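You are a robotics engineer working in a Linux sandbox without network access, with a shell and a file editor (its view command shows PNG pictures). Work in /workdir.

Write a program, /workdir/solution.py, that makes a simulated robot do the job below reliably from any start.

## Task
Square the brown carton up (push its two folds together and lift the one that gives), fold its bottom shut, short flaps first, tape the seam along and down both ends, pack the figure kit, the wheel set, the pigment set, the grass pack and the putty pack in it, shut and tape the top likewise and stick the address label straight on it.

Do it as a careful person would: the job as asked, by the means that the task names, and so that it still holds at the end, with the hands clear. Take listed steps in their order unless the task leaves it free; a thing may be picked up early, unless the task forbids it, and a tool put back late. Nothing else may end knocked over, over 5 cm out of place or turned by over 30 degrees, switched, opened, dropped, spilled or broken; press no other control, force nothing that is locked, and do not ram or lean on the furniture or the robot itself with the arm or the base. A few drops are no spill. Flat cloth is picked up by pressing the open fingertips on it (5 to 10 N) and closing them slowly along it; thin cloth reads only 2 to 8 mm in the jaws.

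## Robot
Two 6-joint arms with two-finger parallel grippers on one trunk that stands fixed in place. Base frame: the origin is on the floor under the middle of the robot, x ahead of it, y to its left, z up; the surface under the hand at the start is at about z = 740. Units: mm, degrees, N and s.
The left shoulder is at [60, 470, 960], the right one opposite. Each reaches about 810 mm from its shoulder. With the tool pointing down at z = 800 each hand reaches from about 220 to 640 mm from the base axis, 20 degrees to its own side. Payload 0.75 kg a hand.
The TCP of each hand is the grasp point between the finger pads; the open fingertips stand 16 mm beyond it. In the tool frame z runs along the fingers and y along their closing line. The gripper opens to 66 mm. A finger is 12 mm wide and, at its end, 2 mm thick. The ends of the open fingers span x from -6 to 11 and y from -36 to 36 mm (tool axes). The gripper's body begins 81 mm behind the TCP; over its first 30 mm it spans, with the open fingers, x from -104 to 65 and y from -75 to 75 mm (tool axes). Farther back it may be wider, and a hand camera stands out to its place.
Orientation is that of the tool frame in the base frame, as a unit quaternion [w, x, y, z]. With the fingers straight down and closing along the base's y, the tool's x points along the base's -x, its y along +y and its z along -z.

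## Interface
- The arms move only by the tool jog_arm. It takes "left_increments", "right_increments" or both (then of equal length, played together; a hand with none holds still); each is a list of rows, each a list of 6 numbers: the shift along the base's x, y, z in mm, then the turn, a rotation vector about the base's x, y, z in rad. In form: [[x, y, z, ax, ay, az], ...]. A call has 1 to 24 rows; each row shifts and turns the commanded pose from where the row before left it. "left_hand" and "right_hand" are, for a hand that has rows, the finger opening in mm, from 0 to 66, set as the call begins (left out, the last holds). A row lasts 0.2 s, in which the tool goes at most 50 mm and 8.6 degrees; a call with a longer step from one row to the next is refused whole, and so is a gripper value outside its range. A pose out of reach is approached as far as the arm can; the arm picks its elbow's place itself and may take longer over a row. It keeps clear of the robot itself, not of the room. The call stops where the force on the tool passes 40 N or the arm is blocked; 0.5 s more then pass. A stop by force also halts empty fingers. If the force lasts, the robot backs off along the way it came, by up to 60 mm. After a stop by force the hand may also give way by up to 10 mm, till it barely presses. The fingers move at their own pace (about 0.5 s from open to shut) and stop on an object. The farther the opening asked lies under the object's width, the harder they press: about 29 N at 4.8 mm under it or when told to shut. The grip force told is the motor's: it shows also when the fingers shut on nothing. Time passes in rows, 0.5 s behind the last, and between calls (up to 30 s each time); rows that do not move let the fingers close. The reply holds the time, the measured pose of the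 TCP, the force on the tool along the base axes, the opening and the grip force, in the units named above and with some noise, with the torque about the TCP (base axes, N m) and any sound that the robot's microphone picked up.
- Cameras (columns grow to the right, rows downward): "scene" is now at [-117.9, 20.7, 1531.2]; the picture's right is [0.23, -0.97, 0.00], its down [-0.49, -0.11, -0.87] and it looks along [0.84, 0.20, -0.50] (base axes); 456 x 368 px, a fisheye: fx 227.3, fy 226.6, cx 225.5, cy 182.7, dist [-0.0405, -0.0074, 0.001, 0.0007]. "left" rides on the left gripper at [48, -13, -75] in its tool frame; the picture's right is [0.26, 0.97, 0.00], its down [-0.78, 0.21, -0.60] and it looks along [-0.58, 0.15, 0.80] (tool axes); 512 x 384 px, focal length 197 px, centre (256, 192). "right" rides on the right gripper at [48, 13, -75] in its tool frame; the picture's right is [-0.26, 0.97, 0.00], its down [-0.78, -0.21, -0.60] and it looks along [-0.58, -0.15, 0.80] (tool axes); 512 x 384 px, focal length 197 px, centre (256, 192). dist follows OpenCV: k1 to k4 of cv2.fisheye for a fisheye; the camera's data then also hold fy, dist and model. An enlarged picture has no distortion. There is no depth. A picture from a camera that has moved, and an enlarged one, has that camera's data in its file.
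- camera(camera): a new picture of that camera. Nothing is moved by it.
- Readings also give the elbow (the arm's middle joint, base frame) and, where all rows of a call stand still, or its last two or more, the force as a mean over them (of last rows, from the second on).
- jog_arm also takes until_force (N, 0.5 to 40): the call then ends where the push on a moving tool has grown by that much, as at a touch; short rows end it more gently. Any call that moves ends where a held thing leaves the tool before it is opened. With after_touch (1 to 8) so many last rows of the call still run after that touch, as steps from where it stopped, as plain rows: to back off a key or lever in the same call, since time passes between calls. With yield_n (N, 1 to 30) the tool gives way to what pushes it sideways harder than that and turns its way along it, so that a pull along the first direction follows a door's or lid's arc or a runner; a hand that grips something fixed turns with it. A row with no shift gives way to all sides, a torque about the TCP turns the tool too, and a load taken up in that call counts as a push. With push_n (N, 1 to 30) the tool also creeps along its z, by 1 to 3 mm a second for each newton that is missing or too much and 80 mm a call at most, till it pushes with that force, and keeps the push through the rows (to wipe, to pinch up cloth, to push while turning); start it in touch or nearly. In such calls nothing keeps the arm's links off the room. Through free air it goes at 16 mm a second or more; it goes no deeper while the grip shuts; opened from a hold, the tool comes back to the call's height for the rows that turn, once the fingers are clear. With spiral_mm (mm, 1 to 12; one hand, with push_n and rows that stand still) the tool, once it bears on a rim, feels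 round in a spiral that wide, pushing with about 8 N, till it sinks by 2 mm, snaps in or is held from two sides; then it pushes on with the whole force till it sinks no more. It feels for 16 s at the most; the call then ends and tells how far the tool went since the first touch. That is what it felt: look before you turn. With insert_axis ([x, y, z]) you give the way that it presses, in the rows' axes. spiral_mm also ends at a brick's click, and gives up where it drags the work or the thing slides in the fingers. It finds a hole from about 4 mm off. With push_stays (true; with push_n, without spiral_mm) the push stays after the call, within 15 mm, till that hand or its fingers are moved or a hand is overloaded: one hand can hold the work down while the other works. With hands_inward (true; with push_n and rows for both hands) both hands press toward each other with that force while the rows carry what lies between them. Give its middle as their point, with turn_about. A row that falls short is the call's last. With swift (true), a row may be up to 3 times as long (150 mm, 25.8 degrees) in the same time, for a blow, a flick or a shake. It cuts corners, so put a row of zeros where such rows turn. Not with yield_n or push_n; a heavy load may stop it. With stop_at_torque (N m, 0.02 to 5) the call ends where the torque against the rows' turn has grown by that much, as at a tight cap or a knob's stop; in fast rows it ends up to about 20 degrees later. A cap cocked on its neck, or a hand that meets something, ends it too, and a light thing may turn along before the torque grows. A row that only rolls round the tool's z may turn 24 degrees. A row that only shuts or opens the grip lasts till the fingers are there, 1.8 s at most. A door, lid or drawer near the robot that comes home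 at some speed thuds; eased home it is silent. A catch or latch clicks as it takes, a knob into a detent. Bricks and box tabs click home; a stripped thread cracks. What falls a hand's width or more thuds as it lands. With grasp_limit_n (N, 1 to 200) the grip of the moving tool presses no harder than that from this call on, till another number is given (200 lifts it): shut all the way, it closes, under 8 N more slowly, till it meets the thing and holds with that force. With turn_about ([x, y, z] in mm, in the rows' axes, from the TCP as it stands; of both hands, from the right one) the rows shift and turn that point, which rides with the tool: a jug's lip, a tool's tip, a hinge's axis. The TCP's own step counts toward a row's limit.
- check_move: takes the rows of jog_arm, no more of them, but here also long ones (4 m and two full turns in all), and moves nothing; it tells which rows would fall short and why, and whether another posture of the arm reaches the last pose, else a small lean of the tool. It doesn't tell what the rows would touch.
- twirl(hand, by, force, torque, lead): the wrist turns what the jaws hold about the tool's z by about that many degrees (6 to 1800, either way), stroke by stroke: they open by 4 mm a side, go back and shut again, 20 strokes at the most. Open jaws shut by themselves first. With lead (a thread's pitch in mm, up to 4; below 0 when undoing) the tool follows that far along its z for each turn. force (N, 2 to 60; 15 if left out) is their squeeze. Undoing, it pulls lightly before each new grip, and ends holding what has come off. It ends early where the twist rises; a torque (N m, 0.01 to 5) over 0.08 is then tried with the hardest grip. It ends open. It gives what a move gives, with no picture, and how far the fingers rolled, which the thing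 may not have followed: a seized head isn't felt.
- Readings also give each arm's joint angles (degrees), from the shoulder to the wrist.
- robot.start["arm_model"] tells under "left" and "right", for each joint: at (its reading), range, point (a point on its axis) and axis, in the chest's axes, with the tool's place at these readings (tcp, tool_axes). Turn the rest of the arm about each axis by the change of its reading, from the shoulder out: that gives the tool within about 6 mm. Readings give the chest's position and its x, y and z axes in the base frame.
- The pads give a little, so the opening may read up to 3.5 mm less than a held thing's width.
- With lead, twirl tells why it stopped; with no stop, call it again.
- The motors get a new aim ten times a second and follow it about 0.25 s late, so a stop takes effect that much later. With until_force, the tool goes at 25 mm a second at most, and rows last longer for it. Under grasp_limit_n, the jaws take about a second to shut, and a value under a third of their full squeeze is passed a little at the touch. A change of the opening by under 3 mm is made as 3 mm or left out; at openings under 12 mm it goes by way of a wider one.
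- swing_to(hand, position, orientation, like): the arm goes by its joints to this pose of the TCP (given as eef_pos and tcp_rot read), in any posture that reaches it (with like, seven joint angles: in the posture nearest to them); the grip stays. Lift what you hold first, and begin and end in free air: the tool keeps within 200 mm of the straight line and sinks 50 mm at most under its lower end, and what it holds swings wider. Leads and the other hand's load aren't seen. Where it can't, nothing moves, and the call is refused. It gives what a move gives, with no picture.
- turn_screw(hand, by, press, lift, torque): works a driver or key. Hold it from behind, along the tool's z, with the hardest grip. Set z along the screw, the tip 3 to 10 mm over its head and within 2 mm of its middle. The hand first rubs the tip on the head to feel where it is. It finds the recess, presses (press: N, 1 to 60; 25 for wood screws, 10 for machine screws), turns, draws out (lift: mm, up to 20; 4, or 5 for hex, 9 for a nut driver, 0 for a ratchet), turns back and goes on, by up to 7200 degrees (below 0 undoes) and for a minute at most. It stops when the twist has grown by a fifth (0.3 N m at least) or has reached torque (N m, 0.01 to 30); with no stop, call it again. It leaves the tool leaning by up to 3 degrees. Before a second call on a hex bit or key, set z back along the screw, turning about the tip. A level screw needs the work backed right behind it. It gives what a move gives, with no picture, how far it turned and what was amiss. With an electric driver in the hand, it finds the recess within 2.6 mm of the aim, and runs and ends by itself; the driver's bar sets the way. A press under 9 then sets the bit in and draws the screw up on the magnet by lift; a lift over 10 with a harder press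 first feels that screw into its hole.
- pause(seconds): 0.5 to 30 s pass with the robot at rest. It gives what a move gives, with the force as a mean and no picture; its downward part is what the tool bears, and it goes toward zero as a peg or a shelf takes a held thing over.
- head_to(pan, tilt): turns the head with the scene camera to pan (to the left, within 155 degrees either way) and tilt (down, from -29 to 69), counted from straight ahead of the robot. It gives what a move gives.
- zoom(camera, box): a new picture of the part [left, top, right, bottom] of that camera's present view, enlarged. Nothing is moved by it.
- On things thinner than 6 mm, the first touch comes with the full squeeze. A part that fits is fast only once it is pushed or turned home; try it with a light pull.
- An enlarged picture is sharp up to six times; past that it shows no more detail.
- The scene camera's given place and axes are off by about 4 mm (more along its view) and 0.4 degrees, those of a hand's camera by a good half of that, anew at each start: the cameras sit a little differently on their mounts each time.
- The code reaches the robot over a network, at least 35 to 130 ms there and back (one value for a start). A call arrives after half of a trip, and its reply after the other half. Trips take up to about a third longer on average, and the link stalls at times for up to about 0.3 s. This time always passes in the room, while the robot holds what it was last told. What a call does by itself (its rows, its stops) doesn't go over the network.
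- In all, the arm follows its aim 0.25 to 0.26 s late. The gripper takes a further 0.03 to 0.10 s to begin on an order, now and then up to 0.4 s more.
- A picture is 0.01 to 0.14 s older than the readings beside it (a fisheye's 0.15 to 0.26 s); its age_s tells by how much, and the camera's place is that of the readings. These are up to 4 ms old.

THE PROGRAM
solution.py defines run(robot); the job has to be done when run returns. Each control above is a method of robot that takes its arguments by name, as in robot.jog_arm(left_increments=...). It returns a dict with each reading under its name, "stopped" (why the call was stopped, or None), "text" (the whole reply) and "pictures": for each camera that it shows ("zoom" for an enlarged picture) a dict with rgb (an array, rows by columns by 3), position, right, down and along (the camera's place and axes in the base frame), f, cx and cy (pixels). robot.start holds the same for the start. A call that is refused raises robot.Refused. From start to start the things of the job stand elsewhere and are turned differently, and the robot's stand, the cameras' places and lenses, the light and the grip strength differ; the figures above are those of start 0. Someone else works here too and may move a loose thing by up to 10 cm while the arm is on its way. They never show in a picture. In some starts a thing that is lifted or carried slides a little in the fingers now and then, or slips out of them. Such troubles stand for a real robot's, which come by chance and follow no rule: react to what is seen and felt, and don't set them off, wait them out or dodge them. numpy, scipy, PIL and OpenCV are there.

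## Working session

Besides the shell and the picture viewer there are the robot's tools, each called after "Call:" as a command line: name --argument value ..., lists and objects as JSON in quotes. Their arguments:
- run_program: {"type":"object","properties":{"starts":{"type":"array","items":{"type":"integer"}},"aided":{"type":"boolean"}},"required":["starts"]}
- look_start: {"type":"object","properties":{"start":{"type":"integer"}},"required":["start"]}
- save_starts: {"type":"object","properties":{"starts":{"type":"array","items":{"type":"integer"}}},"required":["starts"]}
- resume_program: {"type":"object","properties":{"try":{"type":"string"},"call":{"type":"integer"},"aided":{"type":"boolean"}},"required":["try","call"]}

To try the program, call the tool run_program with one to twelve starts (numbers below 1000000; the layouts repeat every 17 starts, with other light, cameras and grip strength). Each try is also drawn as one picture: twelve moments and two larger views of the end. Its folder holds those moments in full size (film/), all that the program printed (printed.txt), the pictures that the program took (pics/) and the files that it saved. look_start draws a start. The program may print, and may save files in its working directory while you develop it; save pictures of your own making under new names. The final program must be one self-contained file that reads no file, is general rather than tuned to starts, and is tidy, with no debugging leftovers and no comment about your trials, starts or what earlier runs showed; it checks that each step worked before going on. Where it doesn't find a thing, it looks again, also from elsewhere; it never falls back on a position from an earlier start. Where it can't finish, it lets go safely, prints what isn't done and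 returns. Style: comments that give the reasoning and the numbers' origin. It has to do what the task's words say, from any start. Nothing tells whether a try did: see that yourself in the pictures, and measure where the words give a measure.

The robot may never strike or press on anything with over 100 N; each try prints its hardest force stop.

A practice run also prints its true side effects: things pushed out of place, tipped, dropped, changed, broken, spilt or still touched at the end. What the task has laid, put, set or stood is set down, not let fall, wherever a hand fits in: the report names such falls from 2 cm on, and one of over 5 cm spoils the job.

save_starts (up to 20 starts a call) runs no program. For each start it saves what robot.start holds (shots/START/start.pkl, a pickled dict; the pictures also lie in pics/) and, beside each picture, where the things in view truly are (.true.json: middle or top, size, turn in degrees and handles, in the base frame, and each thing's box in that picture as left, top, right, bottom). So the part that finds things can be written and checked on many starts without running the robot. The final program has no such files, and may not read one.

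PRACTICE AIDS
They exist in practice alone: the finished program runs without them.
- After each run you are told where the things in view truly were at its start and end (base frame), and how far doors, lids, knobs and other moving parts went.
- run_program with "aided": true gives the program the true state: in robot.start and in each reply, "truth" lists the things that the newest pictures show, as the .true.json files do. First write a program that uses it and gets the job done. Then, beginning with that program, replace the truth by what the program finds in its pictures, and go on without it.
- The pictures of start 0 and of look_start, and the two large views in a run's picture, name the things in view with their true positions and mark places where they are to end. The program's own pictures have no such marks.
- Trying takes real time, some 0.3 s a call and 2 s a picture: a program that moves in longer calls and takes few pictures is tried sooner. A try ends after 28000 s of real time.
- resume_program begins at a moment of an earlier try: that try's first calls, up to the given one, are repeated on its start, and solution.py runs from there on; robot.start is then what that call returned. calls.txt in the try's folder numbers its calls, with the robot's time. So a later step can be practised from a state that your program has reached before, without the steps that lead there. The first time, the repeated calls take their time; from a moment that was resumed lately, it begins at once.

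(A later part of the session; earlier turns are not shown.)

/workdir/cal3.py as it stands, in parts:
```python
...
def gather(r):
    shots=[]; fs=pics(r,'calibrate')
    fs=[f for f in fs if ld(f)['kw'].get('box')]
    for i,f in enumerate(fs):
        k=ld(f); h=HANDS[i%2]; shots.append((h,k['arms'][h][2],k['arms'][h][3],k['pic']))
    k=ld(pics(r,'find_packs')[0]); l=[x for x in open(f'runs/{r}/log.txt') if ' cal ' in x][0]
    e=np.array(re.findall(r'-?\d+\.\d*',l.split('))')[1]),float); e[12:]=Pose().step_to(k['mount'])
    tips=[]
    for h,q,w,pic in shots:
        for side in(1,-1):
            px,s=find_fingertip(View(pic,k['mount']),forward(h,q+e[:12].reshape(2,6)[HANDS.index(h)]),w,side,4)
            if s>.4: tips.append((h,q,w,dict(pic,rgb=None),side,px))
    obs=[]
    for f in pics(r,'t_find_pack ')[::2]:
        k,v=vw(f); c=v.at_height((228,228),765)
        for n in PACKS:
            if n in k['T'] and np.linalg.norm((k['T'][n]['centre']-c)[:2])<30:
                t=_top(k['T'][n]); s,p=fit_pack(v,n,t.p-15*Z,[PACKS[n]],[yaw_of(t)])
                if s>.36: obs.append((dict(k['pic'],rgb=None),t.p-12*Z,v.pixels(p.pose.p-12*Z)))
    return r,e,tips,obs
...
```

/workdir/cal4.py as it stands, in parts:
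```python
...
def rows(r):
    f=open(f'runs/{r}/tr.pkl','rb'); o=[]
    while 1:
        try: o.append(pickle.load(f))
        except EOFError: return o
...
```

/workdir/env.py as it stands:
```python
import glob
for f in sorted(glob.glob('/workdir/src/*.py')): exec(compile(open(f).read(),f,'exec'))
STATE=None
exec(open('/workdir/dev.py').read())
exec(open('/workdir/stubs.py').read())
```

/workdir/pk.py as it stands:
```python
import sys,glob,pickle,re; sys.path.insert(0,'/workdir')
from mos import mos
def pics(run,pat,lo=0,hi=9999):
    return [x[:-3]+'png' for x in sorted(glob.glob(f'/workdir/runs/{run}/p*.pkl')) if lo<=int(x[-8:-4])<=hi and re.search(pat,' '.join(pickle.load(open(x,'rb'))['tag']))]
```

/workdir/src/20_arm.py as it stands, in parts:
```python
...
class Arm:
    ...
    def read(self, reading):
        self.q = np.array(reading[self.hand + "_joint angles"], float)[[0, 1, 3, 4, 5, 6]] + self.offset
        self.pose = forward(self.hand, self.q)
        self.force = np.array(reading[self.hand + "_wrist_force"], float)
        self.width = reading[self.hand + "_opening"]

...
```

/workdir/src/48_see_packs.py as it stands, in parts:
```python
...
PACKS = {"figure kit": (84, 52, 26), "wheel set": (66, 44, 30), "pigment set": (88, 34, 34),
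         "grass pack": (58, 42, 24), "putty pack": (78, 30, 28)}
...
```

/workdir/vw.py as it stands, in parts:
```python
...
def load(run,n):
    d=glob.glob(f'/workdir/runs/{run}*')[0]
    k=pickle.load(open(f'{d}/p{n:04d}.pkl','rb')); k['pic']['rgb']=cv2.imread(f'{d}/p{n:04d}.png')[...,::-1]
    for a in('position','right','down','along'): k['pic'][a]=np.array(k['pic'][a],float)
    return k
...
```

```bash
cd /workdir; cat > t.py <<'E'
exec(open('pv.py').read())
import glob,re
for d in sorted(glob.glob('runs/0[6-9]*')):
    try: L=open(d+'/log.txt').read().split('\n')
    except: continue
    for l in L:
        if '>>' in l and 'left the tool' in l:
            n=int(l.split()[0]); rows=[]
            f=open(d+'/tr.pkl','rb')
            while True:
                try: r=pickle.load(f)
                except EOFError: break
                if n-3<=r['n']<=n:
                    h='left' if r['left']['moved'] else 'right'; rows.append((r['n'],h[0],r[h]['pose'][0].round().astype(int).tolist(),r[h]['w']))
            print(d,l[:50],rows)
            T0={};T1={}
            for f in sorted(glob.glob(d+'/p*.pkl')):
                m=int(f[-8:-4]); T={t['name']:t for t in pickle.load(open(f,'rb'))['truth']}
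                if m<n: T0.update(T)
                elif m<n+25: T1={**T,**T1}
            for k in PACKS:
                if k in T0 and k in T1 and np.abs(np.subtract(T0[k]['centre'],T1[k]['centre'])).max()>3: print('    ',k,T0[k]['centre'],'->',T1[k]['centre'],T1[k]['tilt'])
E
python3 t.py
```

```text
runs/083_start3 330    >> stopped in row 6 (right hand): the held  [(328, 'r', [251, -539, 776], 49.7), (329, 'r', [251, -538, 775], 21.6), (330, 'r', [267, -542, 848], 0.0)]
runs/084_start4 603    >> stopped in row 17 (right hand): the held [(601, 'r', [304, -481, 777], 50.5), (602, 'r', [304, -481, 776], 21.7), (603, 'r', [386, -498, 993], 0.0)]
runs/084_start7 105    >> stopped in row 6 (left hand): the held t [(102, 'l', [357, 90, 773], 62.1), (103, 'l', [358, 90, 772], 42.8), (104, 'l', [357, 91, 819], 42.8), (105, 'l', [410, 181, 820], 0.0)]
     wheel set [359.0, 90.0, 755.0] -> [386.0, 142.0, 755.0] 0
runs/084_start7 462    >> heard: thud | stopped in row 1 (left han [(459, 'l', [422, 442, 770], 42.8), (460, 'l', [423, 440, 821], 42.8), (461, 'l', [424, 441, 966], 43.9), (462, 'l', [429, 429, 973], 0.0)]
     wheel set [424.0, 441.0, 755.0] -> [407.0, 429.0, 755.0] 0
runs/084_start8 67    >> stopped in row 4 (left hand): the held th [(65, 'l', [347, 100, 773], 62.9), (66, 'l', [347, 100, 772], 42.9), (67, 'l', [349, 100, 823], 17.7)]
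     wheel set [348.0, 100.0, 755.0] -> [353.0, 102.0, 755.0] 0
runs/093_start8 252    >> stopped in row 17 (right hand): the held [(250, 'r', [311, -514, 776], 50.2), (251, 'r', [311, -514, 774], 21.8), (252, 'r', [396, -533, 999], 0.0)]
```

```bash
cd /workdir; ls; wc -l src/*; cat mk.py
```

```text
G
L
M
S
boxset.py
cal.py
cal2.py
cal3.py
cal4.py
calx.py
col.py
dev.py
e0.py
e1.py
e2.py
e3.py
ed.py
env.py
gunfit.py
lib0.py
lib1.py
mk.py
mos.py
pics
pk.py
pv.py
runs
shots
solution.py
src
src_old1
src_old2
start0
stubs.py
t.py
t2.py
v
vw.py
  137 src/10_geom.py
  258 src/20_arm.py
  238 src/30_eye.py
  140 src/35_shapes.py
  102 src/48_see_packs.py
  108 src/50_packs.py
   59 src/58_see_carton.py
  311 src/60_carton.py
   45 src/65_packing.py
   55 src/68_see_gun.py
  179 src/70_tape.py
  114 src/80_label.py
   57 src/90_run.py
 1803 total
#!/usr/bin/env python3
"""mk.py exp.py [run ckname]: build solution.py from src + dev harness + experiment, with an embedded checkpoint"""
import sys,base64,glob,pickle,zlib
src='\n\n'.join(open(f).read() for f in sorted(glob.glob('src/*.py')))+'\n'+open('dev.py').read()+open('stubs.py').read()
st='STATE=None\n'
if len(sys.argv)>2:
    f=glob.glob(f'runs/{sys.argv[2]}*/ck_{sys.argv[3]}.pkl')[0]
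    b=open(f,'rb').read(); print(f,'call',pickle.loads(b)['n'])
    st=f'import base64,zlib\nSTATE=pickle.loads(zlib.decompress(base64.b64decode({base64.b64encode(zlib.compress(b))!r})))\n'
open('solution.py','w').write(src+st+open(sys.argv[1]).read())
compile(open('solution.py').read(),'solution.py','exec')
import os,tempfile,traceback
if os.environ.get('DRY'):
    g={'__name__':'dry'}; exec(compile(open('solution.py').read(),'solution.py','exec'),g)
    os.chdir(tempfile.mkdtemp())
    try:
        f=g['Fake'](g['_unplain'](g['STATE']['b']) if g['STATE'] else None); g['run'](f); print('dry ok',f.worst,round(f.t))
    except Exception as e: print('DRY FAIL',repr(e)[:300],[f.lineno-(src+st).count('\n') for f in traceback.extract_tb(e.__traceback__) if f.name=='run'])
```

```bash
cd /workdir; cat src/10_geom.py src/20_arm.py
```

```text
import itertools
from contextlib import suppress
from functools import cached_property

import cv2
import numpy as np
from scipy import ndimage
from scipy.optimize import least_squares
from scipy.spatial.transform import Rotation

X, Y, Z = np.eye(3)
HANDS = ("left", "right")
TABLE = 740.0


class Trouble(Exception):
    """A step can't be finished; the message tells which."""


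# ---------------------------------------------------------------- geometry

def vec(*v):
    return np.array(v, float)


def unit(v):
    return np.asarray(v, float) / np.linalg.norm(v)


def sind(a):
    return np.sin(np.radians(a))


def cosd(a):
    return np.cos(np.radians(a))


def wrap(a, period=360.0):
    return (a + period / 2) % period - period / 2


def heading(v):
    return np.degrees(np.arctan2(v[1], v[0]))


def rx(a):
    c, s = cosd(a), sind(a)
    return np.array([[1, 0, 0], [0, c, -s], [0, s, c]])


def ry(a):
    c, s = cosd(a), sind(a)
    return np.array([[c, 0, s], [0, 1, 0], [-s, 0, c]])


def rz(a):
    c, s = cosd(a), sind(a)
    return np.array([[c, -s, 0], [s, c, 0], [0, 0, 1]])


def turn(rotvec):
    """The rotation matrix of a rotation vector in degrees."""
    return cv2.Rodrigues(np.radians(np.asarray(rotvec, float)))[0]


def turn_of(R):
    return np.degrees(Rotation.from_matrix(R).as_rotvec())


def axes(z, x=None, y=None):
    """The frame with this z whose x (or y) lies nearest to the one given."""
    z = unit(z)
    x = np.cross(y, z) if x is None else np.asarray(x, float)
    x = unit(x - z * (x @ z))
    return np.column_stack([x, np.cross(z, x), z])


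class Pose:
    """A rigid frame: origin p and axes R. `a @ b` chains frames or maps points.

    As a way point of a tool it also tells with what force (N) the fingertips push there.
    """

    def __init__(self, p=(0, 0, 0), R=np.eye(3), force=(0, 0, 0)):
        self.p, self.R, self.force = np.array(p, float), np.array(R, float), np.array(force, float)

    def __matmul__(self, other):
        if isinstance(other, Pose):
            return Pose(self.p + self.R @ other.p, self.R @ other.R)
        return np.asarray(other, float) @ self.R.T + self.p

    def __add__(self, shift):
        return Pose(self.p + shift, self.R, self.force)

    def __sub__(self, shift):
        return self + -shift

    def pushing(self, force):
        return Pose(self.p, self.R, force)

    def inv(self):
        return Pose(-self.R.T @ self.p, self.R.T)

    def toward(self, other, t):
        return self.nudged(t * self.step_to(other)).pushing(self.force + t * (other.force - self.force))

    def nudged(self, step):
        """Shifted by step[:3] (mm) and turned by step[3:] (degrees), both in the outer axes."""
        return Pose(self.p + step[:3], turn(step[3:]) @ self.R)

    def step_to(self, other):
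        return np.r_[other.p - self.p, turn_of(other.R @ self.R.T)]


def flat_pose(x, y, z, yaw=0.0):
    return Pose((x, y, z), rz(yaw))


def yaw_of(pose):
    return heading(pose.R[:, 0])


def agree(a, b, mm, degrees):
    step = a.step_to(b)
    return np.linalg.norm(step[:3]) <= mm and np.linalg.norm(step[3:]) <= degrees


def lattice(*ranges, n=3):
    """Points that fill a box, n to a side."""
    return np.stack(np.meshgrid(*[np.linspace(a, b, n) for a, b in ranges], indexing="ij"), -1).reshape(-1, len(ranges))


def gap(points, frame, low, high):
    """How near the points come to the box between the corners `low` and `high` of this frame; below zero inside."""
    points = frame.inv() @ points
    beyond = np.maximum(low - points, points - high)
    return (np.linalg.norm(np.maximum(beyond, 0), axis=1) + np.minimum(beyond.max(1), 0)).min()
# ---------------------------------------------------------------- the arms

# Link lengths, the upper arm's bend and the joint ranges follow from robot.start["arm_model"].
UPPER_ARM, FOREARM, WRIST, BEND = 305.9, 300.0, 200.0, 11.3
Q_MIN, Q_MAX = vec(-175, -104, 2, -175, -105, -175), vec(175, 70, 178, 175, 126, 175)
MIRROR = {"left": -1, "right": 1}
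TOOL_AT_ZERO = np.column_stack([-Z, Y, X])
# By so many degrees a soft joint trails its command (friction) and sags per 300 mm of lever.
FRICTION = vec(0.20, 0.52, 0.45, 0.23, 0.25, 0.18)
SAG = vec(0, 0.58, 0.45, 1.05, 0.3, 0)
STIFFNESS = vec(1200, 6700, 5700, 1600, 3500, 300)      # N mm a degree
DOWN = axes(-Z, y=Y)
TIP = vec(3.2, 0, 15.3)                                 # midway between the fingers' ends, in the tool's frame
HAND_MIDDLE = vec(0, 0, -66)
REST = {hand: Pose((290, -380 * m, 1150), DOWN) for hand, m in MIRROR.items()}      # all the table is then in view
PLATE = Pose(), (-999, -999, 0), (176 + 16, 999, 833 + 16)      # the trunk's; the robot keeps its hands 25 mm off it
# The hand's plate and its two cameras in the tool's frame, as the pictures show them.
HAND_BODY = np.vstack([lattice((-18, 18), (-72, 72), (-95, -68), n=5), lattice((40, 60), (-23, 23), (-87, -67)),
                       lattice((-105, -55), (-22, 22), (-130, -85))])


def finger(width, side, length):
    """The corners of a finger's last `length` mm in the tool's frame; the slopes are those in the pictures."""
    return np.array([(x, side * (width / 2 + y), 15.3 - d) for d in (0, length)
                     for x in (-1.8 - 0.344 * d, 8.2 + 0.194 * d) for y in (0.087 * d, 1.5 + 0.404 * d)])


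def place(point, R, part=TIP, force=(0, 0, 0)):
    """The tool's pose that brings `part`, a point in its own frame, to this point."""
    return Pose(np.asarray(point, float) - R @ part, R, force)


def shoulder(hand):
    return vec(60, -470 * MIRROR[hand], 960)


def links(hand, q):
    """Elbow, wrist, the tool's pose and the six joints' axes at the joint angles q."""
    m = MIRROR[hand]
    base = rz(m * q[0])
    elbow = shoulder(hand) + UPPER_ARM * base @ vec(sind(q[1] + BEND), 0, cosd(q[1] + BEND))
    fore = base @ ry(q[1] + q[2] - 90) @ rx(m * q[3])
    wrist = elbow + FOREARM * fore[:, 0]
    R = fore @ ry(q[4]) @ rx(m * q[5]) @ TOOL_AT_ZERO
    spin = np.array([m * Z, base[:, 1], base[:, 1], m * fore[:, 0], fore[:, 1], m * R[:, 2]])
    return elbow, wrist, Pose(wrist + WRIST * R[:, 2], R), spin


def forward(hand, q):
    return links(hand, q)[2]


def torques(hand, q, force, part):
    """The joints' torques (N mm) that make `part`, a point in the tool's frame, push with this force."""
    elbow, wrist, tool, spin = links(hand, q)
    pivots = np.array([shoulder(hand)] * 2 + [elbow] + [wrist] * 3)
    return np.cross(spin, tool @ part - pivots) @ force


def inverse(hand, pose, near=None):
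    """Joint angles for a tool pose: of the wrist's two postures the one nearer to `near`."""
    m = MIRROR[hand]
    d = pose.p - WRIST * pose.R[:, 2] - shoulder(hand)
    reach = np.linalg.norm(d)
    if not 100 < reach < UPPER_ARM + FOREARM - 2:
        return None
    rise = np.degrees(np.arcsin(d[2] / reach))
    lift, drop = (np.degrees(np.arccos((a * a + reach * reach - b * b) / (2 * a * reach)))
                  for a, b in ((UPPER_ARM, FOREARM), (FOREARM, UPPER_ARM)))
    lean, pitch = 90 - rise - lift - BEND, drop - rise
    M = (rz(heading(d)) @ ry(pitch)).T @ pose.R @ TOOL_AT_ZERO.T
    bend = np.degrees(np.arccos(np.clip(M[0, 0], -1, 1)))
    roll, spin = heading([-M[2, 0], M[1, 0]]), heading([M[0, 2], M[0, 1]])
    both = [vec(m * heading(d), lean, pitch + 90 - lean, m * wrap(roll + k), s * bend, m * wrap(spin + k))
            for k, s in ((0, 1), (180, -1))]
    return both[0] if near is None else min(both, key=lambda q: np.abs(q - near).sum())


def slack(q):
    """Degrees to the nearest joint limit; below zero the pose is out of reach."""
    return -90.0 if q is None else min((q - Q_MIN).min(), (Q_MAX - q).min())


def joints_for(hand, pose, near=None):
    q = inverse(hand, pose, near)
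    if slack(q) < 1.5:
        raise Trouble(f"the {hand} hand can't reach {np.round(pose.p)}")
    return q


def at_ease(hand, pose):
    """Whether the arm gets there with its elbow bent and its wrist off the straight, where it would whirl."""
    q = inverse(hand, pose)
    return slack(q) > 5 and q[2] > 36 and q[4] > 15


def eased(hand, pose):
    """The pose, slanted about its fingertips as far as is needed to keep the elbow bent."""
    tip = pose @ TIP
    axis = unit(np.cross(pose.R[:, 2], tip - shoulder(hand)))
    slanted = (place(tip, turn(a * axis) @ pose.R, force=pose.force) for a in range(0, 60, 2))
    return next((p for p in slanted if np.linalg.norm(p @ (-WRIST * Z) - shoulder(hand)) < 592), pose)


class Arm:
    """Turns wanted tool poses into commands that lead the soft joints by their lag."""

    def __init__(self, hand, reading):
        self.hand = hand
        self.offset = np.zeros(6)   # true joint angles less the ones read
        self.trim = np.zeros(6)     # what is left of the lag, learnt in free air
        self.put_down = None        # how to get rid of what is in the fingers, should a step fail
        self.unload()
        self.read(reading)
        self.restart()

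    def unload(self):
        self.contact = TIP          # the point that pushes, in the tool's frame
        self.load = 0 * Z, TIP      # the force that holds up what is carried, and where its middle is

    def restart(self):
        """At the start and after a stop the robot's command is the one that holds the tool where it is."""
        self.drag = np.zeros(6)     # the way each joint last moved, -1 to 1
        self.q_goal = self.q
        self.sent = self.command(self.pose)
        self.drag[:] = 0

    def read(self, reading):
        self.q = np.array(reading[self.hand + "_joint angles"], float)[[0, 1, 3, 4, 5, 6]] + self.offset
        self.pose = forward(self.hand, self.q)
        self.force = np.array(reading[self.hand + "_wrist_force"], float)
        self.width = reading[self.hand + "_opening"]

    def recalibrate(self, change):
        self.offset, self.q, self.q_goal = self.offset + change, self.q + change, self.q_goal + change
        self.pose, self.goal = forward(self.hand, self.q), forward(self.hand, self.q_goal)

    def command(self, goal):
        q = inverse(self.hand, goal, self.q_goal)
        self.drag = np.clip(self.drag + (q - self.q_goal) / 0.15, -1, 1)
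        self.goal, self.q_goal = goal, q
        led = q - self.offset + FRICTION * self.drag + SAG * torques(self.hand, q, Z, HAND_MIDDLE) / 300
        led += (torques(self.hand, q, goal.force, self.contact) + torques(self.hand, q, *self.load)) / STIFFNESS
        return forward(self.hand, led).nudged(self.trim)

    def row_to(self, goal):
        """The row of jog_arm that leads to this goal, kept within a row's limits."""
        step = self.sent.step_to(self.command(goal))
        step[:3] *= min(1, 49.5 / (np.linalg.norm(step[:3]) + 1e-9))
        step[3:] *= min(1, 8.5 / (np.linalg.norm(step[3:]) + 1e-9))
        self.sent = self.sent.nudged(step)
        return [*step[:3], *np.radians(step[3:])]

    def held_back(self):
        """The step by which the tool is off its goal: in free air about nothing."""
        return self.goal.step_to(self.pose)

    def arc_to(self, goal, steps=10):
        """Way points that turn the joints evenly, which keeps the wrist off its limits, and that never dip."""
        q, way = joints_for(self.hand, goal), []
        for t in np.linspace(0, 1, steps + 1)[1:]:
            pose = forward(self.hand, self.q_goal + t * (q - self.q_goal))
            way.append(pose + max(0, self.goal.toward(goal, t).p[2] - pose.p[2]) * Z)
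        return way


class Body:
    """The robot's two arms, moved singly or together along way points."""

    def __init__(self, robot):
        self.robot, self.still = robot, True
        self.arm = {hand: Arm(hand, robot.start) for hand in HANDS}

    def call(self, tool, **args):
        try:
            reply = getattr(self.robot, tool)(**args)
        except self.robot.Refused as refusal:
            for arm in self.arm.values():
                arm.restart()
            raise Trouble(f"the robot refused to {tool}: {refusal}")
        self.still = tool not in ("jog_arm", "head_to")
        if "left_eef_pos" in reply:
            for arm in self.arm.values():
                arm.read(reply)
        return reply

    def move(self, left=None, right=None, speed=30, spin=6, free=False, grip=None, **options):
        """Follows the way points at `speed` mm and `spin` degrees a row.

        With `free` nothing is touched at the end, so what lag is left there corrects later moves.
        """
        ways = {h: w if isinstance(w, list) else [w] for h, w in zip(HANDS, (left, right)) if w is not None}
        poses = {h: [] for h in ways}
        for i in range(max(map(len, ways.values()))):
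            legs = {h: (poses[h][-1] if i else self.arm[h].goal, w[min(i, len(w) - 1)]) for h, w in ways.items()}
            steps = [a.step_to(b) for a, b in legs.values()]
            n = max(max(np.linalg.norm(s[:3]) / speed, np.linalg.norm(s[3:]) / spin, 0.5) for s in steps)
            n = int(np.ceil(max(n, *(np.linalg.norm(b.force - a.force) / 3 for a, b in legs.values())) - 1e-6))
            for h, (a, b) in legs.items():
                poses[h] += [a.toward(b, k / n) for k in range(1, n + 1)]
        for h in ways:      # nothing moves unless all of it is within reach
            q = self.arm[h].q_goal
            for goal in poses[h]:
                q = joints_for(h, goal, q)
        for first in range(0, len(poses[h]), 24):
            args = {h + "_hand": o for h, o in (grip or {}).items()}
            args |= {h + "_increments": [self.arm[h].row_to(goal) for goal in poses[h][first:first + 24]] for h in ways}
            reply = self.call("jog_arm", **args, **options)
            if reply["stopped"] or "out of reach" in reply["text"]:
                for h in ways:
                    self.arm[h].restart()
                raise Trouble(f"an arm was stopped ({reply['stopped'] or 'out of reach'})")
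        if free:
            for h in ways:
                self.arm[h].trim -= 0.5 * self.arm[h].held_back()

    def follow(self, stages, **options):
        """Moves through stages, each of which gives every moving hand its way point."""
        self.move(**{hand: [stage[hand] for stage in stages] for hand in stages[0]}, **options)

    def lag(self):
        """How many millimetres the hand that is held back most is off its goal."""
        return max(np.linalg.norm(arm.held_back()[:3]) for arm in self.arm.values())

    def feel_table(self, hand, tool):
        """Presses lightly on the table, which `tool` would just touch if the readings were right. Gives what they are high."""
        self.move(**{hand: [tool + 6 * Z, (tool - 3 * Z).pushing(-5 * Z)]}, speed=3)
        return self.arm[hand].pose.p[2] - tool.p[2]

    def wait(self, seconds):
        self.call("pause", seconds=seconds)

    def swing(self, left=None, right=None, **options):
        """A long move through free air."""
        ways = [goal and self.arm[h].arc_to(eased(h, goal)) for h, goal in zip(HANDS, (left, right))]
        self.move(*ways, speed=40, spin=7, free=True, **options)

    def rest(self, hands=HANDS):
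        self.swing(**{hand: REST[hand] for hand in hands})

    def leave(self, hands=HANDS, rise=120):
        """Straight up from the work, as far as each hand can, then to rest."""
        ways = {}
        for hand in hands:
            start = self.arm[hand].goal.pushing(0 * Z)
            way = (eased(hand, start + t * rise * Z) for t in (0.25, 0.5, 0.75, 1))
            ways[hand] = list(itertools.takewhile(lambda pose: slack(inverse(hand, pose)) > 3, way)) or None
        if any(ways.values()):
            self.move(**ways)
        self.rest(hands)

    def grip(self, hand, opening, rows=3, **options):
        self.call("jog_arm", **{hand + "_increments": [[0] * 6] * rows, hand + "_hand": opening}, **options)
        return self.arm[hand].width

    def release(self, hand, opening):
        self.arm[hand].put_down = None
        self.grip(hand, opening, grasp_limit_n=200)
```

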